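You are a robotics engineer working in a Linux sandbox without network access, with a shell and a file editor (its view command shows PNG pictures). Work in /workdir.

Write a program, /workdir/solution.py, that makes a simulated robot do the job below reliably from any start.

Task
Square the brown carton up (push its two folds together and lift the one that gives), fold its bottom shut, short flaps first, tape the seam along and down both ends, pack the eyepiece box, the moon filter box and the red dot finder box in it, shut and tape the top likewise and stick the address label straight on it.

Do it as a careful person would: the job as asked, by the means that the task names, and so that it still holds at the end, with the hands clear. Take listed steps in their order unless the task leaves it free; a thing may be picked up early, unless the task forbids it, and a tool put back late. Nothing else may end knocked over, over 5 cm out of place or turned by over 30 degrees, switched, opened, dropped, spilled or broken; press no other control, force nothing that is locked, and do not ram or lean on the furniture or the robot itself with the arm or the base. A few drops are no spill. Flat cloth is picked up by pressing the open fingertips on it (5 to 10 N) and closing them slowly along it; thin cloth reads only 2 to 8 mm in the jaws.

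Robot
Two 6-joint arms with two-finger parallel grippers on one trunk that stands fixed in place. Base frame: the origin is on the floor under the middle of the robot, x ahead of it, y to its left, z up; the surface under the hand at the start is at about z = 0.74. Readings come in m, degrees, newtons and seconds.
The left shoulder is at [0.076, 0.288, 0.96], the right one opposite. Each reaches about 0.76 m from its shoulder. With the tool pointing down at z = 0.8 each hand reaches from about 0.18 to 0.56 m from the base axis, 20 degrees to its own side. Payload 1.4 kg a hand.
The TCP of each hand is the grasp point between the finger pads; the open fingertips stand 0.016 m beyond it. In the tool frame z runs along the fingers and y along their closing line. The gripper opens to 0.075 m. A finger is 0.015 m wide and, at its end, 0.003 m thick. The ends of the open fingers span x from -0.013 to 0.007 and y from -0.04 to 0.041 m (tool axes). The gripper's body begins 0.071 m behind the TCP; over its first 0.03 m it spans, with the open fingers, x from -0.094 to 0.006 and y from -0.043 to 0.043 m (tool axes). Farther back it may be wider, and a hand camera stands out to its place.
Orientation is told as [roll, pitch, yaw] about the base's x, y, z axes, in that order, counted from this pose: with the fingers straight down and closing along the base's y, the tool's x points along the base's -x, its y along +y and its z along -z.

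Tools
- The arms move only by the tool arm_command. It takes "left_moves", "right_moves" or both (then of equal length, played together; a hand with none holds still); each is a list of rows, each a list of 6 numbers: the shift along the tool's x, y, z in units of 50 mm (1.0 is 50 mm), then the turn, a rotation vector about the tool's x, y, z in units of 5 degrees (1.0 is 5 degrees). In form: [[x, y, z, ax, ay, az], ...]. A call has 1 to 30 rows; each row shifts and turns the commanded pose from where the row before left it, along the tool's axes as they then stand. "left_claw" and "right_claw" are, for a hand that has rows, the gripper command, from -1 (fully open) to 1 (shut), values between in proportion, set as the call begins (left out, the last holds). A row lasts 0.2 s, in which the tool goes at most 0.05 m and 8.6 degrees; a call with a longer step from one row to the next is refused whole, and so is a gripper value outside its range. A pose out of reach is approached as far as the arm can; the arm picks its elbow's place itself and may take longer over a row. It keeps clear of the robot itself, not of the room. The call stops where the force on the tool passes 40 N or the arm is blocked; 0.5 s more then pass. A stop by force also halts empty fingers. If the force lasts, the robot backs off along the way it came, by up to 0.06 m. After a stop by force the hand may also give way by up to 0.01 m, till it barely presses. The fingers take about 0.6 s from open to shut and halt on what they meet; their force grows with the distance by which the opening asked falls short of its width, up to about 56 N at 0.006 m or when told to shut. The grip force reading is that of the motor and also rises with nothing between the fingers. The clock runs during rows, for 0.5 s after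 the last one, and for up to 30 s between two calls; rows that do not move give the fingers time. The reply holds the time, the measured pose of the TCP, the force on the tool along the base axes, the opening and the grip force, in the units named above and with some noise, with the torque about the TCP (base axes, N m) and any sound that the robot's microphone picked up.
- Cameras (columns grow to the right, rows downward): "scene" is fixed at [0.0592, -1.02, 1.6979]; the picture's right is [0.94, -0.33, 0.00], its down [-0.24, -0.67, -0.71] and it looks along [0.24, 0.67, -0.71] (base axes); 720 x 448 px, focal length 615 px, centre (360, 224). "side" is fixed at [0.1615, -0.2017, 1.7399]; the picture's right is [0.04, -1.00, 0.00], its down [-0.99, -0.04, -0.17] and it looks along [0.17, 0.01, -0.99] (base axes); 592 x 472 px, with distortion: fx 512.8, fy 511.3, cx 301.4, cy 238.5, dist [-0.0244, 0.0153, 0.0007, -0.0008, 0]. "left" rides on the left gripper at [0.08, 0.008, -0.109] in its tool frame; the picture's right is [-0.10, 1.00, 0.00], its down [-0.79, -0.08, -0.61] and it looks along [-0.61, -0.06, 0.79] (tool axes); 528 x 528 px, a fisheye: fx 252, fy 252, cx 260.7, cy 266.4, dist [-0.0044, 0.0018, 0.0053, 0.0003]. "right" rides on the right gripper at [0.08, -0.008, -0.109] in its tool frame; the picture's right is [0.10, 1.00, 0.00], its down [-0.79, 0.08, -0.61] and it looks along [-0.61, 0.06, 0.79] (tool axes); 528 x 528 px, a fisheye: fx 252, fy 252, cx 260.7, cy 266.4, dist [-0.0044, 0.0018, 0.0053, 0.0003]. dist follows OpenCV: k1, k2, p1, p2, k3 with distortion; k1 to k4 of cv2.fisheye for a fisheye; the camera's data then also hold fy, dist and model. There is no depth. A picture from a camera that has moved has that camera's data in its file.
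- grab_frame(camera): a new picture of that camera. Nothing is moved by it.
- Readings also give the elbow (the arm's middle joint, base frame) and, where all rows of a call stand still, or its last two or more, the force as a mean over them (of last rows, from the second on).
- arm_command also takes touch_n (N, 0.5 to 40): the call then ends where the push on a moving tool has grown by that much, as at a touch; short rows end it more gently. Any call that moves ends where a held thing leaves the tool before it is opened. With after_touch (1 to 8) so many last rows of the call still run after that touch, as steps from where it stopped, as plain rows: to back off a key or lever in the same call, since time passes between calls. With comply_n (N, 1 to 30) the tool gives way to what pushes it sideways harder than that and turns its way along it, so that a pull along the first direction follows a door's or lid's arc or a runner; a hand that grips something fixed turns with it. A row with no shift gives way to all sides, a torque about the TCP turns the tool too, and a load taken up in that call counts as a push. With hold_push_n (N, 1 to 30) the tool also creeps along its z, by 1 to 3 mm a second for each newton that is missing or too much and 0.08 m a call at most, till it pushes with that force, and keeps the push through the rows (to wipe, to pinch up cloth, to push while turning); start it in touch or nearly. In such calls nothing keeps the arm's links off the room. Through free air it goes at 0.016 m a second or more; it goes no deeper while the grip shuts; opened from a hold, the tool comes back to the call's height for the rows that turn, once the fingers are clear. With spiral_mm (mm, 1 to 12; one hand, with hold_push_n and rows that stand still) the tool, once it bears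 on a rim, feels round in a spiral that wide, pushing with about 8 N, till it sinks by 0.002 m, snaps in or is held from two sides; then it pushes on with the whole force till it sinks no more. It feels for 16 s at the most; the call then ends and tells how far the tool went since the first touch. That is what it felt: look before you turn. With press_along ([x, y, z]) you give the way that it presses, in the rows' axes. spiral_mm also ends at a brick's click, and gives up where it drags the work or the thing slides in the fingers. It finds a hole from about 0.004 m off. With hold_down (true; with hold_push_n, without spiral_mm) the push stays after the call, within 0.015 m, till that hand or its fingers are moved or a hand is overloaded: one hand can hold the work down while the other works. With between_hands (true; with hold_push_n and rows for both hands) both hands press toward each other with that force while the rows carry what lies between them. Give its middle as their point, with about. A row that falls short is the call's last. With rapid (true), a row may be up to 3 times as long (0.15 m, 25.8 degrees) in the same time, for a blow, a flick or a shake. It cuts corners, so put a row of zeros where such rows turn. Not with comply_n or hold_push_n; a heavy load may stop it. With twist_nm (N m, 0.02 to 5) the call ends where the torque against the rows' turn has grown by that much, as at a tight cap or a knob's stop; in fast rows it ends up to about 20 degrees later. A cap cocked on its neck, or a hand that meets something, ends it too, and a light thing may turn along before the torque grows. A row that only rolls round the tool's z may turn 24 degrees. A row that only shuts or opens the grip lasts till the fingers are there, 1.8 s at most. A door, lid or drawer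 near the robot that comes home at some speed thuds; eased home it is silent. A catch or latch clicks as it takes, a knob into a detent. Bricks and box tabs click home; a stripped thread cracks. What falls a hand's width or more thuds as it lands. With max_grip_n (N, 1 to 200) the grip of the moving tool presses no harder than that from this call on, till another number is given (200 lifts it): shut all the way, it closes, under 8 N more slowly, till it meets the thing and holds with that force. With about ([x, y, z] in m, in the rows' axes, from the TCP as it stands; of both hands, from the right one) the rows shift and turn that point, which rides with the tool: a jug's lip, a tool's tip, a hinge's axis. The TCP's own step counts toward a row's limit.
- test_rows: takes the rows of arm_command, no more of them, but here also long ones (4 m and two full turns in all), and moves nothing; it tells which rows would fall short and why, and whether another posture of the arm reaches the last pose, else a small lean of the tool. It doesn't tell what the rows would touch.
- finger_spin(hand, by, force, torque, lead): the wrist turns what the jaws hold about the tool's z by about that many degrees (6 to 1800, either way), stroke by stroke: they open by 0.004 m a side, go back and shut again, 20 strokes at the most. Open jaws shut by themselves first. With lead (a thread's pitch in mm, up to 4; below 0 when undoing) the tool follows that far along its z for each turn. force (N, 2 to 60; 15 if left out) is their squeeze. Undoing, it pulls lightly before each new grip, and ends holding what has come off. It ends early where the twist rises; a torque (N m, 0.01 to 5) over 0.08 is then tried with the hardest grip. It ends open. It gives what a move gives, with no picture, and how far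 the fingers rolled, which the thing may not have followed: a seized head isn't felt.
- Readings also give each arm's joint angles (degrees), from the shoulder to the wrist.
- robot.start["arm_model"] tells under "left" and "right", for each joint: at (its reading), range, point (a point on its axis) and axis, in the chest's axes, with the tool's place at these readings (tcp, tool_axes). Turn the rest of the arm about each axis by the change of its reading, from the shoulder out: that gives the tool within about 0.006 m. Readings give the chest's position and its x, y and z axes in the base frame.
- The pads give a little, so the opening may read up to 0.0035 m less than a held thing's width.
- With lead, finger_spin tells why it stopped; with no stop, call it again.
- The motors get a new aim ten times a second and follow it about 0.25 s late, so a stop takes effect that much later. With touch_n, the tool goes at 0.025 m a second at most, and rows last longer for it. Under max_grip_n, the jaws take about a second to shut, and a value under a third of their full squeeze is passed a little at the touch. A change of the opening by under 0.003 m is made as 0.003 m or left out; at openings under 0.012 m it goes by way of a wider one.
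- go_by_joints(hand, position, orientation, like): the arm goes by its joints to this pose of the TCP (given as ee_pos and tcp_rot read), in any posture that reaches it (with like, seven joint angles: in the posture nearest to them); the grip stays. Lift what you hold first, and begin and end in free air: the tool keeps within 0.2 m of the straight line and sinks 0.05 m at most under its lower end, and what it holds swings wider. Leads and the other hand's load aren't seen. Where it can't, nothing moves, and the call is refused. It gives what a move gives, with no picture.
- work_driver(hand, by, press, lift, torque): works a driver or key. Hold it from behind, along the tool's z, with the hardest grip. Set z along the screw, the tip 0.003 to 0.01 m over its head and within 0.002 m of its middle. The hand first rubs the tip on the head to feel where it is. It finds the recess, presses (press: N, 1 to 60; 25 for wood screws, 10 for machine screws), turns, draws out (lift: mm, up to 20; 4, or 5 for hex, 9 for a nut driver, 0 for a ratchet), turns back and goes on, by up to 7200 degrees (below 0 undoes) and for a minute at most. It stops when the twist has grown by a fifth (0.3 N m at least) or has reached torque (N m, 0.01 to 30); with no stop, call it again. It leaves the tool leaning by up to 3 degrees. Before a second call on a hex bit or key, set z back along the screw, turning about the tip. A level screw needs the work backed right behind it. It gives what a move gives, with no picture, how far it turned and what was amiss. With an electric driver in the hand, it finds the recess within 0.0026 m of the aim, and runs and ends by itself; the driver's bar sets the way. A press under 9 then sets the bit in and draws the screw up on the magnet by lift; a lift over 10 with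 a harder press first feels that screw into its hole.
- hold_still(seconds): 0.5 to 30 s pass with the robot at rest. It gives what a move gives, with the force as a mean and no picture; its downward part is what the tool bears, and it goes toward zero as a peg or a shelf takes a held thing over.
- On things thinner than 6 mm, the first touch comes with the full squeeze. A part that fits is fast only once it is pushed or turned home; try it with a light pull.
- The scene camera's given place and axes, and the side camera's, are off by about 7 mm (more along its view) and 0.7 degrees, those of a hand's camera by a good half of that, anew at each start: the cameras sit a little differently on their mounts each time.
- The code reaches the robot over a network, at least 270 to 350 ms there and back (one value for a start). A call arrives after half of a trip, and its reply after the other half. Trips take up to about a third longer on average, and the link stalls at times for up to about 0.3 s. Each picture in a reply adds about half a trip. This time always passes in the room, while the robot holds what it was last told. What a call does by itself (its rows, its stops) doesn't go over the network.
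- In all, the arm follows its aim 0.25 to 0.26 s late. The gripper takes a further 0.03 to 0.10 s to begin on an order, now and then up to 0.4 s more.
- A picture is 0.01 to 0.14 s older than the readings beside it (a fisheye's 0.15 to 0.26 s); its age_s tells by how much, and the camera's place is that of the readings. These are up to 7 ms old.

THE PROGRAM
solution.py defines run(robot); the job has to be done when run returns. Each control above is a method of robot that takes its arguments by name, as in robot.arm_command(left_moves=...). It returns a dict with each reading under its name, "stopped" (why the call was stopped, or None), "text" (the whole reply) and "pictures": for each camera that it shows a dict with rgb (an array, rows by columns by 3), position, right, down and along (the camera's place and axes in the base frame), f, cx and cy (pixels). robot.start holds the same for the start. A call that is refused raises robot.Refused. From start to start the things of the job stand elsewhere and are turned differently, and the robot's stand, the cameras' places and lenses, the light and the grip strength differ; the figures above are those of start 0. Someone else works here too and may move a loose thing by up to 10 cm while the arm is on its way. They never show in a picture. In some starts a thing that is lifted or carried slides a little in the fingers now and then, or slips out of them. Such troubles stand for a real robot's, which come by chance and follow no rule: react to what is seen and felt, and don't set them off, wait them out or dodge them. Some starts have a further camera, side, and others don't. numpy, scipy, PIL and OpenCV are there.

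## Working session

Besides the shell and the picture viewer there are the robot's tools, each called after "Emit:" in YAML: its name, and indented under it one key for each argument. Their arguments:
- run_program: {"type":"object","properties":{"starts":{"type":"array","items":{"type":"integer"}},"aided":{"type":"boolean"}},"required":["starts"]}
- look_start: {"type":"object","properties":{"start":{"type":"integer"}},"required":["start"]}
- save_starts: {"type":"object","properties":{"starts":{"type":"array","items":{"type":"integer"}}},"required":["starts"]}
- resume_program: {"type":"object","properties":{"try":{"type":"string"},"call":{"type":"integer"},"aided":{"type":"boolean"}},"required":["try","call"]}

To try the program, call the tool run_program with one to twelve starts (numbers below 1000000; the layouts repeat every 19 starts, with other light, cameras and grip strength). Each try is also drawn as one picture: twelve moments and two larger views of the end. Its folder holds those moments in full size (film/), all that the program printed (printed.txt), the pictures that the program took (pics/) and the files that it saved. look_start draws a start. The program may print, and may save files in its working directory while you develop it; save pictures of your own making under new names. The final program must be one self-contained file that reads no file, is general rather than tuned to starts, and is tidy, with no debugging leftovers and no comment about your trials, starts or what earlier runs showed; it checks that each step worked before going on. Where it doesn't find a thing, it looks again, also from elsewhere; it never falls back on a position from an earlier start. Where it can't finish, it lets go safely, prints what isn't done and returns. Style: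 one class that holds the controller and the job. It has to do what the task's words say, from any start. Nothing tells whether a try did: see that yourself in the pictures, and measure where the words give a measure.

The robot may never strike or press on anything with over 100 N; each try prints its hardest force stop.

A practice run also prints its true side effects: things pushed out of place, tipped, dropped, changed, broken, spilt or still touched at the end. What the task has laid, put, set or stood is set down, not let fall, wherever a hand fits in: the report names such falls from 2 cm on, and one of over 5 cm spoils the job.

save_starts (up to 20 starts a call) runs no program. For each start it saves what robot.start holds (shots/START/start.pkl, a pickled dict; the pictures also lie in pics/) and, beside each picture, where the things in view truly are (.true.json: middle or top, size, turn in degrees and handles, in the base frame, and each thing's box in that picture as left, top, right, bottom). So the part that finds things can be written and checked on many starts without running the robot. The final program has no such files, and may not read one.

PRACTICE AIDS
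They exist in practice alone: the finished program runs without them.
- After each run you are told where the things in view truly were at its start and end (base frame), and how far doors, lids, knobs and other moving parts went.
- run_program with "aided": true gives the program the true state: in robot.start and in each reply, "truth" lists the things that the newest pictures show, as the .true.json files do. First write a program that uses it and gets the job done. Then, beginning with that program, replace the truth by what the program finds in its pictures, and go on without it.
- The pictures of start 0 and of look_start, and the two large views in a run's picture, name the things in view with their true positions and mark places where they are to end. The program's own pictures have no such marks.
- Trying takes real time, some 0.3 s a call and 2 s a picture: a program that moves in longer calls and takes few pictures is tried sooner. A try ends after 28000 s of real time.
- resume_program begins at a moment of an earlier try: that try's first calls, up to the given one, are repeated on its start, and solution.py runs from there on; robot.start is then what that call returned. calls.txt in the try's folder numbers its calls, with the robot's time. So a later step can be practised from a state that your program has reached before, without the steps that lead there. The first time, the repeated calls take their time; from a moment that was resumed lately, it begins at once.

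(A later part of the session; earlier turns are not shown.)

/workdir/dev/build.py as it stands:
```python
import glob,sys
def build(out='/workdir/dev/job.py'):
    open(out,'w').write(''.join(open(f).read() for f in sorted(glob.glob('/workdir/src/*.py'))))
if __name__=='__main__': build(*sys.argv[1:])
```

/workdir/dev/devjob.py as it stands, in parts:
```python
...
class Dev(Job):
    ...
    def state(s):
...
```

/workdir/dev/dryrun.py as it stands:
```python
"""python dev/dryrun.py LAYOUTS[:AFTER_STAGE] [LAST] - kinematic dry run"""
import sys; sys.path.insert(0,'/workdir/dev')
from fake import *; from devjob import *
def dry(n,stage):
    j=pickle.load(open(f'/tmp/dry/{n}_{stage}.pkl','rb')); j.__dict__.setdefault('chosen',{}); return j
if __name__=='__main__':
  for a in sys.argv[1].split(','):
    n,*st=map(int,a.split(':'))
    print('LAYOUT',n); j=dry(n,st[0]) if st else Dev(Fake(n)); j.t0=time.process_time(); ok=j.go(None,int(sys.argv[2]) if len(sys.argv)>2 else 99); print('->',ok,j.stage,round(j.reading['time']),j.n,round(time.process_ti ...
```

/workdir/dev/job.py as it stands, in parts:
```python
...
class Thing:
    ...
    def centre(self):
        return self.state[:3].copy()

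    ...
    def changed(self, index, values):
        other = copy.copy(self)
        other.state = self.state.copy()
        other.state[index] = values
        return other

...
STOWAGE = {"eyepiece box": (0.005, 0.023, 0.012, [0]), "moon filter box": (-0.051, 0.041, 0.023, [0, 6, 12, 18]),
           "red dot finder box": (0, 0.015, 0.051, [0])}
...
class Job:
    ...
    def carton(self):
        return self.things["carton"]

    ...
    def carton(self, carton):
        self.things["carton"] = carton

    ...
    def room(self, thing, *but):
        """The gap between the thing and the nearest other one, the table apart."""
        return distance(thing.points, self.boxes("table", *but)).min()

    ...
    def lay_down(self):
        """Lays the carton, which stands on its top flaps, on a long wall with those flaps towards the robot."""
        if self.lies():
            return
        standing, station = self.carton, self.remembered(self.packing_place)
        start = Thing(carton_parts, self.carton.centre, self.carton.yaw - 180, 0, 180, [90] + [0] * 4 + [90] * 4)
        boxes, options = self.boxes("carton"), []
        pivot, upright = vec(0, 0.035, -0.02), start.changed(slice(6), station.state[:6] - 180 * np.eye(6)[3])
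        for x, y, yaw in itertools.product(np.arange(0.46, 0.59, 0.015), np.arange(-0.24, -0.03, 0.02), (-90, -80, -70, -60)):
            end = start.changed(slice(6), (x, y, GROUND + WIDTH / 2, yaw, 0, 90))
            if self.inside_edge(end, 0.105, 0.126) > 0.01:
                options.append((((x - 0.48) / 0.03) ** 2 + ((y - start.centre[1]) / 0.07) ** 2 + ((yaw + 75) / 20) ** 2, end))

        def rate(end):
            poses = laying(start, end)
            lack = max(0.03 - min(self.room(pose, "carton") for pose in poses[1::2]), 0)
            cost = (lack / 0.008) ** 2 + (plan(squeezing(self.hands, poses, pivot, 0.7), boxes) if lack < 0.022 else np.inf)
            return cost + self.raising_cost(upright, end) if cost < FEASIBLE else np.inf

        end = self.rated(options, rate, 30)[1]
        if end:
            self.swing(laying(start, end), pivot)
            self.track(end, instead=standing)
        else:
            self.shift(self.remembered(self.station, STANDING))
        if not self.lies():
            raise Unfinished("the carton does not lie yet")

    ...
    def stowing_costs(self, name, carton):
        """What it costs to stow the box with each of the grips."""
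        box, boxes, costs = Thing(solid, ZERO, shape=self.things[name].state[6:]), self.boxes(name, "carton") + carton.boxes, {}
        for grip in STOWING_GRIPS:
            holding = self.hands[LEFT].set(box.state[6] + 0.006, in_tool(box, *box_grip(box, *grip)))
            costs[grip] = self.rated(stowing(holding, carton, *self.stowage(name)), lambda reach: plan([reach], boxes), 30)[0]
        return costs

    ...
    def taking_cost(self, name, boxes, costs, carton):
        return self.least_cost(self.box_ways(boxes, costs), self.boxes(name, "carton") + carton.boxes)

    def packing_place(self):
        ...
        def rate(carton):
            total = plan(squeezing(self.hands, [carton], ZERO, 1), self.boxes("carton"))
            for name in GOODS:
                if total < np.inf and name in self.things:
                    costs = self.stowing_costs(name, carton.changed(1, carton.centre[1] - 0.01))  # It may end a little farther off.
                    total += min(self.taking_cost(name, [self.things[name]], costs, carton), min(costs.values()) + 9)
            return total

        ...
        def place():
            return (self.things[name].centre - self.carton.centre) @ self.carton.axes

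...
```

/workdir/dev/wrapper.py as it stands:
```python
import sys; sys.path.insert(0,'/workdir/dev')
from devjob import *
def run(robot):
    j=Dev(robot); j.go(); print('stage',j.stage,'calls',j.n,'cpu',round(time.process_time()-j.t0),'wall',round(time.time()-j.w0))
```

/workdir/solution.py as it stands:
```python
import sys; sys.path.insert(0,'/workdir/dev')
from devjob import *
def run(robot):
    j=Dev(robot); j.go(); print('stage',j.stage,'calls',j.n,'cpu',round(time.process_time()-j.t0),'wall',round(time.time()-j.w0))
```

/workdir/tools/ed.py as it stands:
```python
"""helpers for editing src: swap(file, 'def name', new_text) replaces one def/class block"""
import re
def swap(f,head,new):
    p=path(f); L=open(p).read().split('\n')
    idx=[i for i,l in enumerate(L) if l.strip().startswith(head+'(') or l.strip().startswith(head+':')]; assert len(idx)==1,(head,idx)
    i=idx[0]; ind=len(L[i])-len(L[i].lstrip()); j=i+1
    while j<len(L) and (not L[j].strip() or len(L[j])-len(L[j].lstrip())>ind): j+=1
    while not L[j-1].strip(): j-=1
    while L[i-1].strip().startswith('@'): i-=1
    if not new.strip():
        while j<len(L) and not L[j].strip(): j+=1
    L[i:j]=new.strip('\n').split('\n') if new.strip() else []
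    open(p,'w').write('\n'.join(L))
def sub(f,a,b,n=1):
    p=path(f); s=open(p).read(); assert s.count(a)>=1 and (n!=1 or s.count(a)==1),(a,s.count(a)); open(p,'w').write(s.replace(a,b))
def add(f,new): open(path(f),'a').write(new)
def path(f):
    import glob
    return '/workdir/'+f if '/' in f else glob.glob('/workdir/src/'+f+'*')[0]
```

```bash
cd /workdir; cat src/e_strokes.py | sed -n 1,349p | grep -n -A22 "^STOWAGE\|^def stowing\|^def box_grip\|^def taking"; cat tools/dry.sh
```

```text
229:STOWAGE = {"eyepiece box": (0.005, 0.023, 0.012, [0]), "moon filter box": (-0.051, 0.041, 0.023, [0, 6, 12, 18]),
230-           "red dot finder box": (0, 0.015, 0.051, [0])}
231-STOWING_GRIPS = (0, 0.024), (8, 0.022), (13, 0.017), (17, 0.013)
232-MOVING_GRIPS = *((lean, 0.025) for lean in range(-45, 31, 15)), (30, -0.001), (45, -0.002)
233-END, TOP = LENGTH / 2 + PLY + ROLLER_RADIUS, LID + ROLLER_RADIUS
234-
235-
236-def in_tool(thing, tcp, axes):
237-    return thing.posed((thing.centre - tcp) @ axes, axes.T @ thing.axes)
238-
239-
240:def taking(hand, things, grip, near=()):
241-    """Fingers first to the grip (a place and an orientation in the thing's frame) on the thing in each of these poses."""
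242-    steps = [Step(thing.centre + thing.axes @ (grip[0] - back * grip[1][:, 2]), twist=thing.axes, work=[*thing.boxes, *near])
243-             for thing in things for back in (0.06, 0)]
244-    return Reach(hand, steps, grip[1][None], berth=0.008)
245-
246-
247-def placing(hand, things):
248-    """The held thing through these poses."""
249-    return Reach(hand, [Step(thing.centre, twist=thing.axes) for thing in things], hand.held.axes.T[None], at=hand.held.centre, berth=0.008)
250-
251-
252-def raised(thing, height):
253-    return thing.changed(2, thing.centre[2] + height)
254-
255-
256-def lifted(step, height, share=0.0):
257-    """The step this much higher, with a share of its force."""
258-    return step._replace(point=step.point + height * Z, force=share * step.force)
259-
260-
261-def gun_grip(along, lean, flip):
262-    """A grip from above on the gun's handle."""
--
297:def box_grip(box, lean, inset):
298-    """A grip on the upper sides of a box, this far from the end on the side of the hand's camera or, below zero, from the other."""
299-    size = box.state[6:]
300-    along, up = np.sign(inset) * (size[1] / 2 - min(abs(inset), size[1] / 4)), size[2] / 2 + 0.004 + 0.0002 * max(lean, 0) * (inset > 0)
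301-    return vec(0, along, up), turn(X, lean) @ np.column_stack([Y, X, -Z])
302-
303-
304-def tipping(hand, box, way):
305-    """A fingertip that tips a box over this way."""
306-    top = box.centre + (box.state[8] / 2 - 0.009) * Z
307-    return Reach(hand.set(0), [Step(top + along * way + up * Z, way) for along, up in ((-0.03, 0.04), (-0.03, 0), (0.016, 0), (0.01, 0.04))], ANY)
308-
309-
310:def stowing(hand, carton, along, across, bottom, dips):
311-    """Ways to lower the held box across the carton, with the camera outside on the far side, each after what it costs."""
312-    size, end, side = hand.held.state[6:], np.sign(hand.held.axes[0, 1]), np.sign(carton.axes[:, 1] @ (carton.centre - vec(0.06, 0.3, 0)))
313-    for tilt, dip in itertools.product((0, -4, 4, -9, 9, -15, 15, -21, 21), dips):
314-        z = TABLE + bottom + size[2] / 2 * cos(tilt) + size[0] / 2 * abs(sin(tilt))
315-        poses = [hand.held.changed(slice(6), (*(carton.centre + carton.axes @ vec(along, side * across * share, 0))[:2], height,
316-                                              carton.yaw + 90 - 90 * side * end, tilt + more * np.sign(tilt), end * dip))
317-                 for share, height, more in ((0.3, 0.975, 15), (1, 0.87, 6), (1, z + HOVER, 0))]
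318-        yield (tilt / 10) ** 2 + (dip / 18) ** 2, placing(hand, poses)
319-
320-
321-def label_grip(azimuth, flip):
322-    """An orientation, in the label's axes, of jaws that close on its faces."""
323-    return turn(Z, azimuth) @ turn(Y, flip) @ np.column_stack([-X, Z, Y])
324-
325-
326-def by_free_end(hand, label, grip, places, pitches, work=()):
327-    """Fingers at places (back, up) from the label's free end, which they bend up by one of the pitches."""
328-    steps = [Step(label.centre + label.axes @ (PINCH - back * grip[:, 2] + up * Z), twist=label.axes, work=work) for back, up in places]
329-    return Reach(hand, steps, leaning(X, -pitches, grip), ((pitches - pitches[0]) / 25) ** 2, TIP * Z, 0.008)
330-
331-
332-def peeling(hand, feeder, grip):
#!/bin/sh
# dry.sh LAYOUTS_A LAYOUTS_B STEPS [width]
cd /workdir; python dev/dryrun.py $1 $3 > /tmp/o1 2>&1 &
python dev/dryrun.py $2 $3 > /tmp/o2 2>&1; wait
cat /tmp/o1 /tmp/o2 | grep -v "^==" | tr '\n' ' ' | sed -E 's/LAYOUT/\n/g; s/  */ /g; s#/t[0-9]+a-?[0-9]+c-?[0-9]+##g; s/ [0-9]+ ([a-z_]{3,6}) ([lr][0-9i])/ \1 \2/g' | cut -c1-${4:-300}
```

```bash
cd /workdir; python - <<'EOF'
import sys; sys.path.insert(0,'tools')
from ed import *
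sub('g','''                    costs = self.stowing_costs(name, carton.changed(1, carton.centre[1] - 0.01))  # It may end a little farther off.
                    total += min(self.taking_cost(name, [self.things[name]], costs, carton), min(costs.values()) + 9)
''','''                    costs, farther = (self.stowing_costs(name, carton.changed(1, carton.centre[1] - miss)) for miss in (0, 0.01))
                    costs = {grip: np.clip(farther[grip], cost, cost + 10) for grip, cost in costs.items()}
                    total += min(self.taking_cost(name, [self.things[name]], costs, carton), min(costs.values()) + 9)
''')
EOF
python dev/build.py; time tools/dry.sh 0:5,15:5 1:5,10:5 10 600
```

```text
 0 swing to 490,-180,818 y-70 take l6.9 take l4.3 -> True 10 552 355 26 
 15 swing to 475,-200,818 y-90 take l6.9 lower_ l4.1 -> True 10 569 360 24 
 1 swing to 490,-200,818 y-70 take l5.9 take l5.4 lower_ l8.1 take l18.5 Trying to pack the moon filter box: there is no place where the hands can get at the work. CRASH 9: KeyError('dry') at let_go:200 < do:2454 < go:192 -> False 8 555 348 20 
 10 swing to 490,-180,818 y-70 take l4.4 -> True 10 536 332 32 
real	0m53.031s
user	1m42.922s
sys	0m0.388s
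```

```bash
cd /workdir; cat dev/dryrun.py; sed -n 1,218p src/d_planning.py
```

```text
"""python dev/dryrun.py LAYOUTS[:AFTER_STAGE] [LAST] - kinematic dry run"""
import sys; sys.path.insert(0,'/workdir/dev')
from fake import *; from devjob import *
def dry(n,stage):
    j=pickle.load(open(f'/tmp/dry/{n}_{stage}.pkl','rb')); j.__dict__.setdefault('chosen',{}); return j
if __name__=='__main__':
  for a in sys.argv[1].split(','):
    n,*st=map(int,a.split(':'))
    print('LAYOUT',n); j=dry(n,st[0]) if st else Dev(Fake(n)); j.t0=time.process_time(); ok=j.go(None,int(sys.argv[2]) if len(sys.argv)>2 else 99); print('->',ok,j.stage,round(j.reading['time']),j.n,round(time.process_time()-j.t0),flush=True)


# ---------------------------------------------------------------- planning

ZERO = np.zeros(3)
JOINT_TRAVEL = vec(0.45, 0.4, 0.3, 0.33, 0.33, 0.3)
FEASIBLE = 30
GRIPPER = 68  # So many of an arm's spheres are the gripper, which the robot keeps wide of its trunk.

# The point to be at. With a way, the fingertips lead along it; work holds the boxes of the thing being worked on.
Step = namedtuple("Step", "point way force twist work", defaults=(None, ZERO, np.eye(3), ()))


def orientations(step, spins):
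    """Orientations of the tool, evenly spread between straight down and level."""
    return np.concatenate([turn(heading(azimuth), lean) @ turn(Z, np.arange(0, 360, 360 / spins)) @ TOOL_DOWN
                           for lean in np.arange(0, 89, step)
                           for azimuth in np.linspace(0, 360, max(1, int(360 * sin(lean) / step)), endpoint=False)])


ANY = orientations(9, 24)
ANY_LEAN = np.degrees(np.arccos(np.minimum(-ANY[:, 2, 2], 1)))


def apart(axes, other):
    """The angle between orientations."""
    return np.degrees(np.arccos(np.clip(((axes * other).sum((-1, -2)) - 1) / 2, -1, 1)))


def clearance(spheres, boxes):
    """The gap from each of an arm's spheres to the boxes. The last eight, above the elbow, can only meet the other arm."""
    centres, radii = spheres
    gaps = distance(centres, boxes) - radii
    gaps[..., -8:] = 1
    return gaps


def between_spheres(own, other):
    """For each of the own spheres the gap to the nearest of the others."""
    (a, own_radii), (b, other_radii) = own, other
    a, b = np.float32(a), np.float32(b)
    gaps = b @ np.swapaxes(-2 * a, -1, -2)
    gaps += dot(a, a)[..., None, :]
    gaps += dot(b, b)[..., None]
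    np.sqrt(np.abs(gaps, out=gaps), out=gaps)
    gaps -= np.float32(other_radii)[:, None]
    return gaps.min(-2) - own_radii


def forearm(spheres):
    """The spheres of the forearm and the elbow, which the robot keeps clear of its other arm even in commanded poses."""
    return spheres[0][..., -17:-8, :], spheres[1][-17:-8]


class Hand:
    """A hand with its opening and what it holds: a thing, given in the tool's frame, of some weight."""

    def __init__(self, name, calibration, width=0.0, held=None, weight=0.0):
        self.name, self.calibration, self.width, self.held, self.weight = name, calibration, width, held, weight
        self.tool = hand_spheres(name, width)
        if held:
            self.tool = np.vstack([self.tool, np.insert(held.points, 3, 0.002, 1)])

    def set(self, width, held=None, weight=0.0):
        return Hand(self.name, self.calibration, width, held, weight)

    def spheres(self, joints):
        return arm_spheres(self.name, joints, self.tool)

    def order(self, joints):
        """The readings to ask for, so that the joints truly stand so under the load."""
        if self.held:
            arm = forward(self.name, joints)
            joints = joints + levers(arm, arm.tcp + arm.axes @ self.held.centre) @ Z * self.weight / JOINT_STIFFNESS
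        return joints - self.calibration.offsets(self.name)


class Reach:
    """A hand that is to pass through steps, in one of the orientations offered, with a point of its tool."""

    def __init__(self, hand, steps, offered, dislike=0, at=ZERO, berth=0.012):
        self.hand, self.steps, self.offered, self.at, self.berth = hand, steps, offered, at, berth
        self.dislike = dislike + np.zeros(len(offered))
        self.axes, self.bias, self.cost = offered[0] if len(offered) == 1 else None, ZERO, np.inf

    def prefer(self, joints):
        """Prefers the orientations in which the first step is a short way from these joint angles."""
        way = norm((self.joints(self.steps[0], self.offered)[0] - joints) * JOINT_TRAVEL)
        self.dislike = self.dislike + np.nan_to_num(way / 0.6) ** 2

    def shun(self, failed):
        """Dislikes the orientations near those of reaches in which this hand has failed."""
        for reach in failed:
            if reach.hand.name == self.hand.name and reach.axes is not None:
                self.dislike = self.dislike + 6 * np.exp(-(apart(self.offered, reach.axes) / 25) ** 2)

    def move_with(self, thing, moved):
        """Shifts and turns the steps along with a thing."""
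        twist = moved.axes @ thing.axes.T
        self.steps = [step._replace(point=moved.centre + twist @ (step.point - thing.centre), twist=twist @ step.twist)
                      for step in self.steps]

    def working_point(self, step, axes):
        return axes @ self.at if step.way is None else fingertip(axes, step.way, self.hand.width)

    def joints(self, step, axes=None):
        """The joint angles at the step, and those from which the soft joints give way to them under its force."""
        axes, point = step.twist @ (self.axes if axes is None else axes), step.point + self.bias
        joints = inverse(self.hand.name, point - self.working_point(step, axes), axes)
        return joints, joints + levers(forward(self.hand.name, joints), point) @ step.force / JOINT_STIFFNESS

    def strain(self):
        """What each orientation costs by dislike, by nearness to the joints' limits and by giving way."""
        cost, fit = np.full(len(self.offered), np.inf), np.flatnonzero(self.dislike < FEASIBLE)
        room, lag = np.full(len(fit), 90.0), np.zeros(len(fit))
        for step in self.steps:
            joints, pushing = self.joints(step, self.offered[fit])
            order = self.hand.order(pushing)
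            room = np.minimum(room, np.minimum(leeway(self.hand.order(joints)), leeway(order) + 3))
            lag = np.maximum(lag, norm(forward(self.hand.name, order).tcp - forward(self.hand.name, joints).tcp))
            fit, room, lag = fit[room > 4], room[room > 4], lag[room > 4]
        cost[fit] = self.dislike[fit] + (np.maximum(18 - room, 0) / 6) ** 2 + (np.maximum(lag - 0.085, 0) / 0.022) ** 2
        return cost

    def postures(self, step, axes):
        """The arm's spheres at the step as it truly stands and as it is commanded."""
        joints, pushing = self.joints(step, axes)
        return self.hand.spheres(joints), self.hand.spheres(self.hand.order(pushing))

    def crowding(self, index, axes, boxes, others):
        """By how much the hand comes too near to the boxes, the work and the other arm at a step, for each orientation."""
        step = self.steps[min(index, len(self.steps) - 1)]
        spheres, commanded = self.postures(step, axes)
        berth = np.clip(0.13 * norm(spheres[0] - step.point) - 0.003, -0.003, self.berth)
        berth[..., -17:] = np.minimum(berth[..., -17:], 0.012)
        lacks = [berth - clearance(spheres, boxes + list(step.work)), 0.024 - clearance(commanded, TRUNK)[..., :GRIPPER]]
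        for other, other_commanded in (places[min(index, len(places) - 1)] for places in others):
            lacks += [self.berth - between_spheres(spheres, other), 0.012 - between_spheres(forearm(commanded), other_commanded),
                      0.012 - between_spheres(commanded, forearm(other_commanded))]
        return np.hstack(lacks).max(1, initial=0)

    def choose(self, strain, boxes, others):
        """The least cost and its orientation. Those that can no longer win are dropped step by step."""
        order, best = np.argsort(strain), (FEASIBLE, None)
        for chunk in np.split(order, [8, 40, *range(168, len(order), 256)]):
            cost = strain[chunk]
            for index in reversed(range(max(len(places) for places in [self.steps] + others))):
                chunk, cost = chunk[cost < best[0] - 0.05], cost[cost < best[0] - 0.05]
                if not len(chunk):
                    break
                cost = np.maximum(cost, strain[chunk] + (self.crowding(index, self.offered[chunk], boxes, others) / 0.003) ** 2)
            else:
                best = min(best, (cost.min(), self.offered[chunk[cost.argmin()]]), key=lambda pair: pair[0])
        return best


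def plan(reaches, boxes, parked=()):
    """Gives each reach its orientation and returns the cost, which is infinite if they cannot be done."""
    strains, least = {reach: reach.strain() for reach in reaches}, np.inf
    for order in itertools.permutations(reaches):
        others, choices = [[(spheres, spheres)] for spheres in parked], {}
        for reach in order:
            cost, axes = reach.choose(strains[reach], boxes, others)
            if axes is None:
                break
            choices[reach] = cost, axes
            others.append([reach.postures(step, axes) for step in reach.steps])
        if not choices:
            break
        if len(choices) == len(reaches) and sum(cost for cost, _ in choices.values()) < least:
            least = sum(cost for cost, _ in choices.values())
            for reach in reaches:
                reach.cost, reach.axes = choices[reach]
    return least


def resampled(path, count):
    lengths = np.r_[0, np.cumsum(norm(np.diff(path, axis=0) * JOINT_TRAVEL) + 1e-9)]
    return np.transpose([np.interp(np.linspace(0, lengths[-1], count), lengths, joint) for joint in np.transpose(path)])


def route(hand, start, goal, boxes, other, berth, detour):
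    """Joint angles that lead the hand through free air from start to goal, or None."""
    def gaps(joints):
        spheres = hand.spheres(joints)
        return spheres[0], np.minimum(clearance(spheres, boxes), between_spheres(spheres, other))

    def free(joints):
        centres, gap = gaps(joints)
        needed = np.min([0.1 * norm(centres - place) + room - 0.004 for place, room in ends], 0)
        return (gap > np.minimum(needed, berth)).all(-1)

    ends, nodes, chance = [gaps(start), gaps(goal)], [], np.random.default_rng(0)
    for arm in (forward(hand.name, start), forward(hand.name, goal)):
        for back, up in ((0.04, 0), (0.09, 0), (0, 0.05), (0, 0.11), (0, 0.18), (0.05, 0.05), (0.07, 0.12)):
            nodes.append(inverse(hand.name, arm.tcp - back * arm.axes[:, 2] + up * Z, arm.axes))
    high = [nodes[3], nodes[10], start, goal, inverse(hand.name, vec(0.3, 0.3 * SIDE[hand.name], 1.05), TOOL_DOWN)]
    high = np.array([node for node in high if np.isfinite(node).all()])
    scatter = chance.dirichlet(np.full(len(high), 0.5), 240) @ high + chance.normal(0, detour, (240, 6))
    nodes = np.vstack([nodes, scatter])
    nodes = nodes[leeway(hand.order(nodes)) > 3]
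    nodes = np.vstack([start, goal, nodes[free(nodes)][:int(300 * detour)]])
    lengths, checked = norm((nodes[:, None] - nodes) * JOINT_TRAVEL) + 0.03, set()
    while len(checked) < 2000 * detour:
        before, path = dijkstra(lengths, indices=1, return_predecessors=True)[1], [0]
        if before[0] < 0:
            break
        while path[-1] != 1:
            path.append(before[path[-1]])
        for edge in zip(path, path[1:]):
            if edge not in checked:
                checked.add(edge)
                if not free(np.linspace(*nodes[list(edge)], int(lengths[edge] / 0.018) + 2)).all():
                    lengths[edge] = lengths[edge[::-1]] = np.inf
                    break
        else:
            return nodes[path]
    return None
```

```bash
cd /workdir; cat > /tmp/p1.py <<'EOF'
import sys; sys.path.insert(0,'/workdir/dev')
from fake import *; from devjob import *
from dryrun import dry
n=int(sys.argv[1])
j=dry(n,5); j.t0=time.process_time(); j.go(None,8)
print(j.stage, j.carton.state[:4], j.chosen.keys())
pp=[v for k,v in j.chosen.items() if k[0]=='packing_place'][0]
print('pp',pp.state[:4]); print(j.packed)
for name in j.things: print(name, np.round(j.things[name].state[:4],3))
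name='moon filter box'
for d in (-0.01,0,0.01,0.02,0.03):
    c=j.carton.changed(1,j.carton.centre[1]+d)
    costs=j.stowing_costs(name,c)
    print(d,{k:round(v,1) for k,v in costs.items()}, round(j.taking_cost(name,[j.things[name]],costs,c),1), round(j.room(c,'carton'),3))
EOF
python /tmp/p1.py 1 | tail -20
```

```text
  310 take l5.4/t17a-90c90
  320 lower_ l8.1/t17a91c-90
== 334 8 t=532 cpu=19 wall=11511 mem=153/143
8 [  0.44   -0.15    0.793 155.   ] dict_keys([('packing_place',)])
pp [  0.44   -0.15    0.793 155.   ]
[array([0., 0., 0.])]
table [0.315 0.458 0.74  0.   ]
wall [0.315 0.458 0.74  0.   ]
red dot finder box [  0.415   0.143   0.769 121.   ]
moon filter box [  0.451   0.083   0.761 121.   ]
board [  0.451   0.083   0.744 121.   ]
feeder [   0.626    0.132    0.815 -101.   ]
carton [  0.44   -0.15    0.793 155.   ]
sign [ 0.7   -0.172  0.74   0.   ]
gun [ 0.497 -0.527  0.769 35.   ]
-0.01 {(0, 0.024): inf, (8, 0.022): inf, (13, 0.017): inf, (17, 0.013): inf} inf 0.044
0 {(0, 0.024): inf, (8, 0.022): inf, (13, 0.017): np.float64(24.0), (17, 0.013): np.float64(11.2)} 15.4 0.035
0.01 {(0, 0.024): np.float64(15.7), (8, 0.022): np.float64(11.9), (13, 0.017): np.float64(13.0), (17, 0.013): np.float64(10.2)} 12.1 0.025
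0.02 {(0, 0.024): np.float64(15.4), (8, 0.022): np.float64(11.6), (13, 0.017): np.float64(12.6), (17, 0.013): np.float64(9.9)} 11.8 0.017
0.03 {(0, 0.024): np.float64(15.1), (8, 0.022): np.float64(11.3), (13, 0.017): np.float64(12.3), (17, 0.013): np.float64(9.6)} 11.4 0.011
```

```bash
cd /workdir; sed -n 1,60p src/b_things.py
```

```text
# ---------------------------------------------------------------- the things

LENGTH, WIDTH, HEIGHT, FLAP, PLY = 0.21, 0.15, 0.101, 0.075, 0.0035
HINGE, LID = (0.051, 0.047), 0.0527
GOODS = {"eyepiece box": ((0.044, 0.075, 0.044), "blue"),
         "moon filter box": ((0.045, 0.05, 0.025), "green"),
         "red dot finder box": ((0.04, 0.1, 0.04), "orange")}
BOARD = (0.19, 0.12, 0.009)
LABEL = (0.076, 0.114, 0.0006)
BUTT, REEL, ROLLER = vec(-0.14, -0.017, 0), vec(0.036, 0.01, 0), vec(0.1415, -0.05, 0)


@lru_cache(64)
def carton_parts(corner, *flaps):
    """Four walls, four upper flaps and four lower flaps, each four in the order -y, +x, +y, -x."""
    half_side = WIDTH / 2 * heading(corner)
    corners = [x * LENGTH / 2 * X + y * half_side for x, y in ((-1, -1), (1, -1), (1, 1), (-1, 1))]
    parts = [None] * 12
    for i in range(4):
        start, end = corners[i], corners[(i + 1) % 4]
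        middle, along, span = (start + end) / 2, unit(end - start), norm(end - start)
        out = vec(along[1], -along[0], 0)
        parts[i] = block(middle + out * PLY / 2, (span, PLY, HEIGHT), np.column_stack([along, -out, Z]))
        for index, up in ((i, Z), (4 + i, -Z)):
            way, face = up * cos(flaps[index]) - out * sin(flaps[index]), out * cos(flaps[index]) + up * sin(flaps[index])
            parts[4 + index] = block(middle + HINGE[i % 2] * up + FLAP / 2 * way + PLY / 2 * cos(flaps[index]) * out,
                                     (span - 0.008, PLY, FLAP), np.column_stack([along, face, way]))
    return parts


def drum(centre, radius, height, count):
    width = 2 * radius * np.tan(np.pi / 2 / count)
    return [block(centre, (2 * radius, width, height), turn(Z, 180 * i / count)) for i in range(count)]


def solid(*size):
    return [block((0, 0, 0), size)]


@lru_cache
def gun_parts():
    return [block((-0.088, -0.017, 0), (0.128, 0.02, 0.03)), *drum(REEL, 0.052, 0.047, 6),
            *drum(REEL, 0.035, 0.053, 5), block(ROLLER, (0.022, 0.022, 0.052))]


def feeder_parts():
    return [block((0, 0, 0), LABEL), block((0, 0.029, -0.039), (0.117, 0.107, 0.072))]


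def sign_parts():
    return [block((0.074, 0, 0.128), (0.002, 0.418, 0.296), turn(Y, 30))]


def table_parts():
    """The top, from its front corner at the room's wall."""
    return [block((0.4, -0.8, -0.02), (0.8, 1.6, 0.04))]


def wall_parts():
```

```bash
cd /workdir; cat > /tmp/p2.py <<'EOF'
import sys; sys.path.insert(0,'/workdir/dev')
from fake import *; from devjob import *
import job as J
from dryrun import dry
for n in map(int,sys.argv[1].split(',')):
    j=dry(n,5); j.t0=time.process_time(); j.go(None,7)
    print('LAYOUT',n, j.carton.state[:4])
    for dy in (-0.015,0):
      c=j.carton.changed(1,j.carton.centre[1]+dy)
      for off in (0,0.01,0.02,0.03):
        row=[]
        for name in J.STOWAGE:
            a,*rest=J.STOWAGE[name]
            j.stowage=lambda name,a=a,rest=rest:(a+off,*rest)
            costs=j.stowing_costs(name,c); row.append([round(float(v),1) for v in costs.values()])
        print('R',dy,off,row)
EOF
(python /tmp/p2.py 1,15 > /tmp/o1 2>&1 & python /tmp/p2.py 0,4 > /tmp/o2 2>&1; wait); grep -h "^R\|^LAY\|Error" /tmp/o1 /tmp/o2
```

```text
LAYOUT 1 [  0.44   -0.15    0.793 155.   ]
R -0.015 0 [[inf, inf, 8.3, 7.2], [inf, inf, inf, inf], [inf, inf, 9.7, 7.4]]
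R -0.015 0.01 [[inf, inf, inf, 6.1], [inf, inf, 24.7, 12.4], [inf, inf, inf, 9.7]]
R -0.015 0.02 [[inf, inf, inf, inf], [17.1, 13.2, 14.3, 11.5], [inf, inf, inf, inf]]
R -0.015 0.03 [[inf, inf, inf, inf], [17.3, 13.4, 14.5, 11.7], [inf, inf, inf, inf]]
R 0 0 [[inf, 13.0, 5.4, 5.1], [inf, inf, 24.0, 11.2], [inf, 7.5, 7.0, 6.7]]
R 0 0.01 [[inf, inf, 5.7, 5.4], [16.3, 12.4, 13.5, 10.8], [inf, inf, 7.3, 5.5]]
R 0 0.02 [[inf, inf, 6.0, 5.0], [16.5, 12.6, 13.7, 10.9], [inf, inf, 6.2, 5.8]]
R 0 0.03 [[inf, inf, inf, 5.3], [9.2, 7.0, 7.4, 8.2], [inf, inf, inf, 5.5]]
LAYOUT 15 [  0.32   -0.19    0.793 105.   ]
R -0.015 0 [[11.9, 1.4, 0.8, 0.8], [6.6, 11.8, 5.3, 8.4], [2.5, 2.3, 2.2, 2.2]]
R -0.015 0.01 [[10.2, 1.4, 0.8, 0.8], [6.3, 11.2, 12.0, 7.9], [2.5, 1.2, 0.8, 0.8]]
R -0.015 0.02 [[10.2, 1.4, 0.2, 0.2], [5.4, 4.7, 4.5, 6.6], [1.1, 0.8, 0.8, 0.8]]
R -0.015 0.03 [[10.3, 1.3, 0.2, 0.2], [3.3, 2.8, 2.4, 3.7], [1.1, 0.8, 0.4, 0.2]]
R 0 0 [[10.3, 1.4, 0.8, 0.6], [6.3, 11.2, 12.0, 7.9], [2.5, 0.8, 0.8, 0.8]]
R 0 0.01 [[10.3, 1.4, 0.2, 0.2], [3.6, 3.1, 2.7, 4.3], [1.2, 0.9, 0.8, 0.8]]
R 0 0.02 [[10.4, 1.3, 0.2, 0.2], [3.3, 2.8, 2.4, 3.7], [1.2, 0.4, 0.2, 0.2]]
R 0 0.03 [[10.4, 1.3, 0.2, 0.2], [3.3, 2.8, 2.4, 3.7], [0.6, 0.2, 0.2, 0.2]]
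LAYOUT 0 [  0.34   -0.19    0.793 105.   ]
R -0.015 0 [[12.8, 3.3, 1.9, 1.2], [inf, inf, 27.2, inf], [2.8, 2.4, 2.3, 2.3]]
R -0.015 0.01 [[11.9, 1.5, 0.9, 0.8], [6.3, 11.4, 12.4, 8.0], [2.9, 2.4, 2.3, 2.1]]
R -0.015 0.02 [[10.7, 1.6, 0.9, 1.1], [6.3, 11.2, 12.1, 7.9], [3.0, 1.0, 0.9, 0.9]]
R -0.015 0.03 [[10.8, 1.6, 0.3, 0.2], [4.1, 3.4, 3.2, 5.1], [1.6, 1.1, 1.0, 0.9]]
R 0 0 [[10.7, 1.6, 0.9, 0.9], [6.3, 11.2, 12.1, 7.9], [3.1, 2.5, 1.6, 1.0]]
R 0 0.01 [[10.8, 1.7, 0.7, 0.2], [6.3, 8.3, 12.1, 7.9], [2.6, 1.1, 1.0, 0.9]]
R 0 0.02 [[10.9, 1.6, 0.3, 0.2], [3.3, 2.8, 2.4, 3.9], [1.8, 1.2, 1.0, 0.6]]
R 0 0.03 [[11.1, 1.7, 0.3, 0.3], [3.3, 2.8, 2.4, 3.8], [1.9, 0.6, 0.4, 0.3]]
LAYOUT 4 [  0.4    -0.07    0.793 125.   ]
R -0.015 0 [[9.9, 1.3, 0.2, 0.2], [2.6, 2.2, 1.7, 2.9], [0.2, 0.2, 0.2, 0.2]]
R -0.015 0.01 [[9.9, 1.3, 0.2, 0.2], [1.8, 1.4, 0.9, 2.1], [0.2, 0.2, 0.2, 0.2]]
R -0.015 0.02 [[9.9, 1.3, 0.2, 0.2], [1.8, 1.7, 1.4, 2.1], [0.2, 0.2, 0.2, 0.2]]
R -0.015 0.03 [[9.9, 1.3, 0.2, 0.2], [1.4, 0.7, 0.4, 2.1], [0.2, 0.2, 0.2, 0.2]]
R 0 0 [[9.9, 1.3, 0.2, 0.2], [1.8, 1.4, 0.9, 2.1], [0.2, 0.2, 0.2, 0.2]]
R 0 0.01 [[9.9, 1.3, 0.2, 0.2], [1.7, 1.0, 0.6, 2.1], [0.2, 0.2, 0.2, 0.2]]
R 0 0.02 [[9.9, 1.3, 0.2, 0.2], [1.4, 0.7, 0.4, 2.1], [0.2, 0.2, 0.2, 0.2]]
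R 0 0.03 [[9.9, 1.3, 0.2, 0.2], [1.4, 0.7, 0.4, 2.1], [0.2, 0.2, 0.2, 0.2]]
```

```bash
cd /workdir; grep -n "packed" dev/*.py src/*.py | grep -v "^dev/job.py"; grep -h "packed\|place in carton" runs/080_start15[578]/printed.txt | head -20; cat dev/devjob.py | head -150
```

```text
dev/devjob.py:27:            [s.__dict__.setdefault(k,v) for k,v in dict(load=None,begun=(),failed=(),packed=[],chosen={},fallen=set()).items()]
dev/devjob.py:117:            s.find(name,LEFT); s.lower_in(name); s.track(s.carton,sides={LEFT:Z}); s.packed.append(ZERO); del s.things[name]; return
dev/devjob.py:121:            s.note(f"  stowed {s.n} {name[:3]} sc{s.located[1]*100:.0f} seen {mm(s.packed[-1][:2]) if s.packed else ''} true {mm(((vec(*t['centre'])-c)@A)[:2])} z{(t['centre'][2]-TABLE)*1000:.0f} y{wrapped(t['yaw']-yaw,90):.0f} t{t.get('tilt',0)}")
src/f_control.py:29:        self.sounds, self.astray, self.load, self.gun_home, self.packed = "", set(), None, None, []
src/g_job.py:397:        """The place for a box: beside the first one that was packed, or on top of it."""
src/g_job.py:398:        (along, *rest), offset = STOWAGE[name], self.packed[0][0] if self.packed else 0
src/g_job.py:511:        self.packed.append(place())
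"""Development wrapper: logging, saved views, checkpoints."""
import sys, os, pickle, time, json, resource
sys.path.insert(0,'/workdir/dev')
from job import *
np.set_printoptions(precision=3,suppress=True,linewidth=200)
def mm(v,k=1000): return ','.join(f'{x*k:.0f}' for x in np.ravel(v))
import ctypes,fcntl,gc
LIBC=ctypes.CDLL(None); HELD=[]
def release():
    LIBC.malloc_trim(0)
    while HELD: HELD.pop().close()
def acquire():
    fs=[open(f'/tmp/lock{i}','w') for i in range(3)]
    for f in fs:
        try: fcntl.flock(f,fcntl.LOCK_EX|fcntl.LOCK_NB); HELD.append(f); return
        except OSError: pass
    f=fs[os.getpid()%3]; fcntl.flock(f,fcntl.LOCK_EX); HELD.append(f)
class Dev(Job):
    def __init__(s,robot):
        s.fake=type(robot).__name__=='Fake'; s.n=0; s.T={}; s.last={}; s.t0=time.process_time(); s.w0=time.time(); s.stage=None; s.scores=[]
        s.resumed=robot.start.get('time',1)>0.01 and os.path.exists('/workdir/dev/resume.txt')
        if s.resumed:
            tr,n=open('/workdir/dev/resume.txt').read().split(); s.__dict__.update(pickle.load(open(f'/workdir/runs/{tr}/state{n}.pkl','rb'))); s.robot=robot; s.last={}
            s.fake=type(robot).__name__=='Fake'; s.t0=time.process_time(); s.w0=time.time()
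            if 'left_ee_pos' in robot.start: s.reading=robot.start
            [s.__dict__.setdefault(k,v) for k,v in dict(load=None,begun=(),failed=(),packed=[],chosen={},fallen=set()).items()]
        else: super().__init__(robot)
        s.absorb(s.reading); s.changes()
    def absorb(s,r):
        s.seen=[]
        for t in r.get('truth') or []: k=t['name'].replace('brown carton ',''); s.T[k]=t; s.seen.append(k)
    def call(s,control,**k):
        if not s.fake: release()
        if control=='arm_command' and s.__dict__.pop('looked',0): gc.collect()
        if control=='grab_frame': s.looked=1
        try: r=super().call(control,**k)
        finally:
            if not s.fake and control=='grab_frame' and k['camera']=='scene' and s.n<20: acquire()
        s.n+=1; s.absorb(r)
        if not s.fake:
            with open('log.pkl','ab') as f: pickle.dump((s.n,control,dict(s.aim),{k:v for k,v in r.items() if k!='pictures'}),f)
            if control=='arm_command':
                s.note(s.state(),False)
                for l in r['text'].split('\n'):
                    if not l.startswith(('time','left_','right_','chest','left joints allow','right joints allow','stops so far')): s.note('     > '+l[:200],'rip' not in l)
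        return r
    def note(s,txt,show=True):
        if show and (s.fake or txt.startswith(('UNFIN','CRASH','  label'))): print(txt)
        if not s.fake:
            with open('trace.txt','a') as f: f.write(txt+'\n')
    def caller(s):
        f=sys._getframe(1); o=[]
        while f: o.append(f.f_code.co_name); f=f.f_back
        return [n for n in o if n not in('caller','state','call','move','follow','carry_on','<genexpr>','withdraw','begin','approach','<dictcomp>')][0][:6]
    def state(s):
        o=f'[{s.n}] {s.reading["time"]:.0f} {s.caller()}'
        for h in HANDS:
            a=s.arm(h); e=forward(h,s.read_joints(h)).tcp-forward(h,s.aim[h]).tcp
            o+=f' |{h[0]} {mm(a.tcp)} e{mm(e)} F{mm(s.reading[h+"_force"],1)} w{s.reading[h+"_grip_width"]*1000:.0f}'
        for h in HANDS:
            H=s.hands[h].held; nm=H and (H.parts is gun_parts and 'red tape gun' or H.colour is None and 'address label' or [k for k,v in GOODS.items() if v[1]==H.colour][:1] and [k for k,v in GOODS.items() if v[1]==H.colour][0])
            if nm and nm in s.seen:
                a=s.arm(h); t=s.T[nm]; o+=' held '+mm((vec(*t['centre'])-a.tcp)@a.axes-H.centre)
                if 'handles' in t: o+=' hd '+mm((vec(*t['handles'][0])-a.tcp)@a.axes-H.centre-H.axes@vec(-.093,-.018,0))
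        return o+' '+s.changes()
    def changes(s):
        o=[]
        for k in s.seen:
            t=s.T[k]
            if k in('inside','back wall') or 'centre' not in t: continue
            v=(round(t['now']),) if 'now' in t else (*[round(x*1000) for x in t['centre']],round(t.get('yaw',0)),t.get('tilt',0))
            n='W' if k.endswith('wall') else (k[0]+k.split()[1][0].upper() if 'now' in t else {'brown carton':'C','red tape gun':'G'}.get(k,k[:5]))
            key=n if n=='W' else k
            if key not in s.last: s.last[key]=v
            if max(abs(a-b) for a,b in zip(v,s.last[key]))>1: o.append(n+'='+','.join(map(str,v))); s.last[key]=v
        return ' '.join(o)
    def view(s,camera):
        v=super().view(camera)
        if not s.fake:
            os.makedirs('my',exist_ok=True); p=dict(s.reading['pictures'][camera]); cv2.imwrite(f'my/{s.n:03d}_{camera}.png',p.pop('rgb')[...,::-1])
            pickle.dump((p,v.joints,v.readings,{k:s.T[k] for k in s.seen},s.things),open(f'my/{s.n:03d}_{camera}.pkl','wb'))
        return v
    def mark(s,stage):
        s.stage=stage; s.note(f'== {s.n} {stage} t={s.reading["time"]:.0f} cpu={time.process_time()-s.t0:.0f} wall={time.time()-s.w0:.0f} mem={resource.getrusage(0).ru_maxrss//1024}/{rss()}')
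        s.save()
    def save(s):
        import ctypes; ctypes.CDLL('libc.so.6').malloc_trim(0)
        if s.fake and isinstance(s.stage,int): os.makedirs('/tmp/dry',exist_ok=True); pickle.dump(s,open(f'/tmp/dry/{s.robot.n}_{s.stage}.pkl','wb'))
        if not s.fake: pickle.dump({k:({a:b for a,b in v.items() if a!='pictures'} if k=='reading' else v) for k,v in s.__dict__.items() if k not in('robot','located')},open(f'state{s.n}.pkl','wb'))
    def truth_carton(s):
        """centre, yaw and angles from the aided truth"""
        T=s.T; g=lambda k:vec(*T[k]['centre']); c=(g('brown carton')+g('back wall'))/2
        return c,T['brown carton']['yaw'],T['left wall']['now']
    def track(s,*g,**k):
        if s.fake:
            s.carton=g[0]; s.look(g[0].centre+.03*Z,k.get('sides',SIDES),k.get('away',.21)); return
        s.scores=[]
        try: return super().track(*g,**k)
        finally:
            try:
                c,yaw,W=s.truth_carton(); t=s.carton; fl={k[0]+k.split()[1][0].upper():round(v['now']) for k,v in s.T.items() if 'flap' in k and abs(v['now'])>4}
                s.note(f'  track {s.n} sc{mm(s.scores,100)} at {mm(t.centre)} y{t.yaw:.0f} err {mm(t.centre-c)} y{wrapped(t.yaw-yaw,180):.1f} W{t.state[6]:.0f}/{W:.0f} fl {mm(t.state[7:11],1)} {fl} guess {mm(t.centre-g[0].centre)} y{t.yaw-g[0].yaw:.0f}')
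            except Exception as e: s.note(f'  track ? {e!r}')
            s.save()
    def find(s,name,hand):
        if s.fake: s.look(s.things[name].centre,{hand:SIDES[hand]},.17); return
        try: super().find(name,hand)
        finally: s.cmp('find',name); s.save()
    def aim_at(s,name,reach):
        if s.fake: s.settle({reach:reach.steps[0]}); return s.things[name]
        r=None
        try: r=super().aim_at(name,reach); return r
        finally: s.cmp(f'stayed {r is not None}',name,f' aim {mm((s.located[0].centre-s.things[name].centre)[:2])} y{s.located[0].yaw-s.things[name].yaw:.0f}')
    def stow(s,name):
        if s.fake:
            s.find(name,LEFT); s.lower_in(name); s.track(s.carton,sides={LEFT:Z}); s.packed.append(ZERO); del s.things[name]; return
        try: super().stow(name)
        finally:
            c,yaw,W=s.truth_carton(); A=turn(Z,s.carton.yaw+wrapped(yaw-s.carton.yaw,180)); t=s.T[name]
            s.note(f"  stowed {s.n} {name[:3]} sc{s.located[1]*100:.0f} seen {mm(s.packed[-1][:2]) if s.packed else ''} true {mm(((vec(*t['centre'])-c)@A)[:2])} z{(t['centre'][2]-TABLE)*1000:.0f} y{wrapped(t['yaw']-yaw,90):.0f} t{t.get('tilt',0)}")
    def cmp(s,what,name,more=''):
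        t=s.things[name]; T=s.T.get({'gun':'red tape gun','feeder':'address label'}.get(name,name))
        s.note(f'  {what} {s.n} {name[:4]} sc{s.located[1]*100:.0f} at {mm(t.centre)} y{t.yaw:.0f}'+(f' err {mm(t.centre-T["centre"])} y{wrapped(t.yaw-T["yaw"],180):.1f}' if T else '')+more)
    def grip(s,hand,*a):
        r=super().grip(hand,*a)
        if s.fake and hand.held: s.reading[hand.name+'_grip_width']=r=hand.width
        return r
    def check_hold(s):
        if not s.fake: super().check_hold()
    def find_carton(s,*a):
        r=super().find_carton(*a); s.scores.append(r[1]); return r
    def sight(s,views):
        t=super().sight(views); loc=t.locate
        def locate(*a,**k): r=loc(*a,**k); s.located=r; return r
        t.locate=locate; return t
    def taped(s):
        if s.fake: s.track(s.carton); return True
        red=Sight.redder; L=[]
        def spy(*a): L.append(red(*a)); return 1
        Sight.redder=spy; c=s.carton
        try: super().taped()
        finally: Sight.redder=red
        s.note('  taped '+mm(L,100)); return min(L)>.2
    def label_stayed(s,sight):
        if s.fake: return False
        r=super().label_stayed(sight); s.note(f'  shows {r}'); return r
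    def check_label(s):
        if s.fake: return
        try: super().check_label()
```

```bash
cd /workdir; grep -h "stowed" runs/080_start*/trace.txt runs/079_start*/trace.txt | cut -c1-80 | sort -k3,3 -s | awk '{print $3,$4,$6,$8,$9,$10,$11}' | column -c 200
```

```text
bash: column: command not found
```

```bash
cd /workdir; for k in eye moo red; do echo $k; grep -h "stowed.* $k " runs/080_start*/trace.txt runs/079_start*/trace.txt | cut -d' ' -f6- | sed 's/seen //; s/true //' | tr '\n' '|'; echo; done
```

```text
eye
sc71 1,-28 8,-30 z26 y-2 t0|sc71 6,-23 7,-20 z26 y-1 t0|sc72 4,-24 3,-23 z26 y-1 t0|sc78 5,-25 7,-21 z26 y1 t0|sc70 3,-27 4,-23 z26 y0 t0|sc77 8,-27 10,-24 z26 y2 t0|sc27 10,23 8,27 z26 y2 t0|sc66 4,-26 7,-23 z26 y3 t0|sc59 5,-36 7,-27 z26 y-1 t0|sc77 4,-25 6,-26 z26 y0 t0|sc51 4,-24 9,-21 z26 y1 t0|sc75  241,-131 z31 y-27 t0|sc78  241,-131 z31 y-27 t0|sc77  241,-131 z31 y-27 t0|sc64 8,-28 10,-23 z26 y2 t0|sc79 1,-19 5,-27 z26 y0 t0|sc70 8,24 9,23 z26 y1 t0|sc69 2,-26 4,-23 z26 y1 t0|sc65 6,-25 10,-20 z28 y2 t5|sc70  238,-129 z31 y-27 t0|sc75  238,-129 z31 y-27 t0|sc70  238,-129 z31 y-27 t0|sc69  238,-129 z31 y-27 t0|sc68  238,-129 z31 y-27 t0|sc75  238,-129 z31 y-27 t0|sc71  238,-129 z31 y-27 t0|sc75 -4,-28 1,-28 z26 y1 t0|sc56 1,-20 5,-26 z26 y0 t0|sc61 -1,-21 4,-25 z26 y0 t0|
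moo
sc52 -62,-44 -54,-46 z20 y0 t0|sc52 -48,-35 -52,-34 z20 y-2 t0|sc65 -52,-40 -55,-41 z20 y-1 t0|sc68 -50,-44 -53,-39 z20 y-1 t0|sc57 -57,-45 -59,-43 z20 y0 t0|sc64 -45,-42 -49,-40 z20 y1 t0|sc12 10,23 -50,45 z20 y1 t0|sc3 -51,43 -50,45 z20 y1 t0|sc29 -53,-47 -53,-45 z20 y0 t0|sc22 5,-36 -54,-39 z20 y-3 t0|sc38 -53,-35 -54,-39 z20 y-3 t0|sc66 -56,-41 -57,-44 z20 y-1 t0|sc30 -54,-44 -50,-42 z20 y-1 t0|sc26 -46,-33 -48,-38 z20 y-2 t0|sc62 -55,-40 -54,-49 z20 y0 t0|sc20 8,24 -46,41 z20 y-3 t0|sc14 -43,39 -46,41 z20 y-3 t0|sc28 -49,-47 -54,-46 z20 y-3 t0|sc69 -50,-43 -50,-43 z20 y1 t0|sc76 -4,-28 273,-37 z21 y-28 t0|sc75 -4,-28 273,-37 z21 y-28 t0|sc76 -4,-28 273,-37 z21 y-28 t0|sc74 -4,-28 273,-37 z21 y-28 t0|sc76 -4,-28 273,-37 z21 y-28 t0|sc75 -4,-28 273,-37 z21 y-28 t0|sc74 -4,-28 273,-37 z21 y-28 t0|sc68 -53,-44 -51,-42 z20 y1 t0|sc59 -58,-39 -57,-46 z20 y3 t0|
red
sc46 -5,-33 5,-20 z68 y0 t0|sc79 6,-10 6,-10 z68 y2 t0|sc46 0,-42 0,-21 z68 y0 t0|sc70 5,-20 5,-13 z68 y1 t0|sc71 5,-39 5,-14 z68 y1 t0|sc78 6,-13 6,-11 z68 y-2 t0|sc65 6,13 8,13 z68 y0 t0|sc53 11,-50 10,-15 z68 y1 t0|sc83 4,-18 5,-17 z68 y-2 t0|sc78 2,-18 4,-17 z68 y0 t0|sc73 -54,-44 260,-113 z29 y1 t0|sc66 2,3 4,-12 z68 y-1 t0|sc64 4,-17 6,-11 z68 y-1 t0|sc51 -5,-14 -1,-20 z68 y0 t0|sc33 7,11 7,13 z68 y1 t0|sc75 -3,-18 1,-15 z68 y0 t0|sc29 -2,-36 3,-14 z69 y1 t5|sc69 -2,-21 4,-17 z68 y-1 t0|sc77 -58,-39 242,-1 z29 y11 t0|sc78 0,-19 1,-18 z68 y0 t0|
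```

```bash
cd /workdir; python - <<'EOF'
import sys; sys.path.insert(0,'tools')
from ed import *
sub('e','''STOWAGE = {"eyepiece box": (0.005, 0.023, 0.012, [0]), "moon filter box": (-0.051, 0.041, 0.023, [0, 6, 12, 18]),
           "red dot finder box": (0, 0.015, 0.051, [0])}''','''STOWAGE = {"eyepiece box": (0.012, 0.023, 0.013, [0]), "moon filter box": (-0.04, 0.041, 0.023, [0, 6, 12, 18]),
           "red dot finder box": (0.011, 0.015, 0.053, [0])}''')
sub('g','''        (along, *rest), offset = STOWAGE[name], self.packed[0][0] if self.packed else 0
        return along + np.clip(0.7 * offset, -0.005, 0.006), *rest''','''        (along, *rest), miss = STOWAGE[name], self.misses[0][0] if self.misses else 0
        return along + np.clip(0.7 * miss, -0.007, 0.004), *rest''')
sub('g','self.packed.append(place())','self.misses.append(place() - STOWAGE[name][0] * X)')
sub('f','self.gun_home, self.packed','self.gun_home, self.misses')
EOF
sed -i 's/s\.packed/s.misses/g; s/packed=\[\]/misses=[]/' dev/devjob.py; sed -i "s/j.__dict__.setdefault('chosen',{})/j.__dict__.setdefault('chosen',{}); j.__dict__.setdefault('misses',[])/" dev/dryrun.py
python dev/build.py; time tools/dry.sh 0:5,15:5,6:5,17:5 1:5,10:5,14:5,7:5 10 600
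```

```text
 0 swing to 490,-180,818 y-70 take l6.9 -> True 10 553 355 27 
 15 swing to 475,-200,818 y-90 take l6.7 take l7.1 lower_ l4.1 -> True 10 540 339 23 
 6 swing to 490,-180,818 y-80 -> True 10 606 387 57 
 17 swing to 490,-140,818 y-80 -> True 10 541 346 67 
 1 swing to 490,-200,818 y-70 take l5.9 take l5.6 lower_ l8.3 take l13.3 lower_ l8.8 take l5.8 lower_ l5.7 -> True 10 607 386 20 
 10 swing to 490,-180,818 y-70 take l4.5 -> True 10 537 333 30 
 14 swing to 475,-160,818 y-90 take l6.3 take l14.5 -> True 10 584 371 91 
 7 swing to 520,-160,818 y-90 stand_ l4.1 r0.4 take l6.8 -> True 10 533 328 30 
real	2m55.619s
user	5m45.274s
sys	0m0.679s
```

```bash
cd /workdir; cp dev/wrapper.py solution.py; cat dev/inject.json; df -h /workdir | tail -1; du -sh runs
```

```text
{}
/dev/vda        252G   14G   68G  17% /
11G	runs
```

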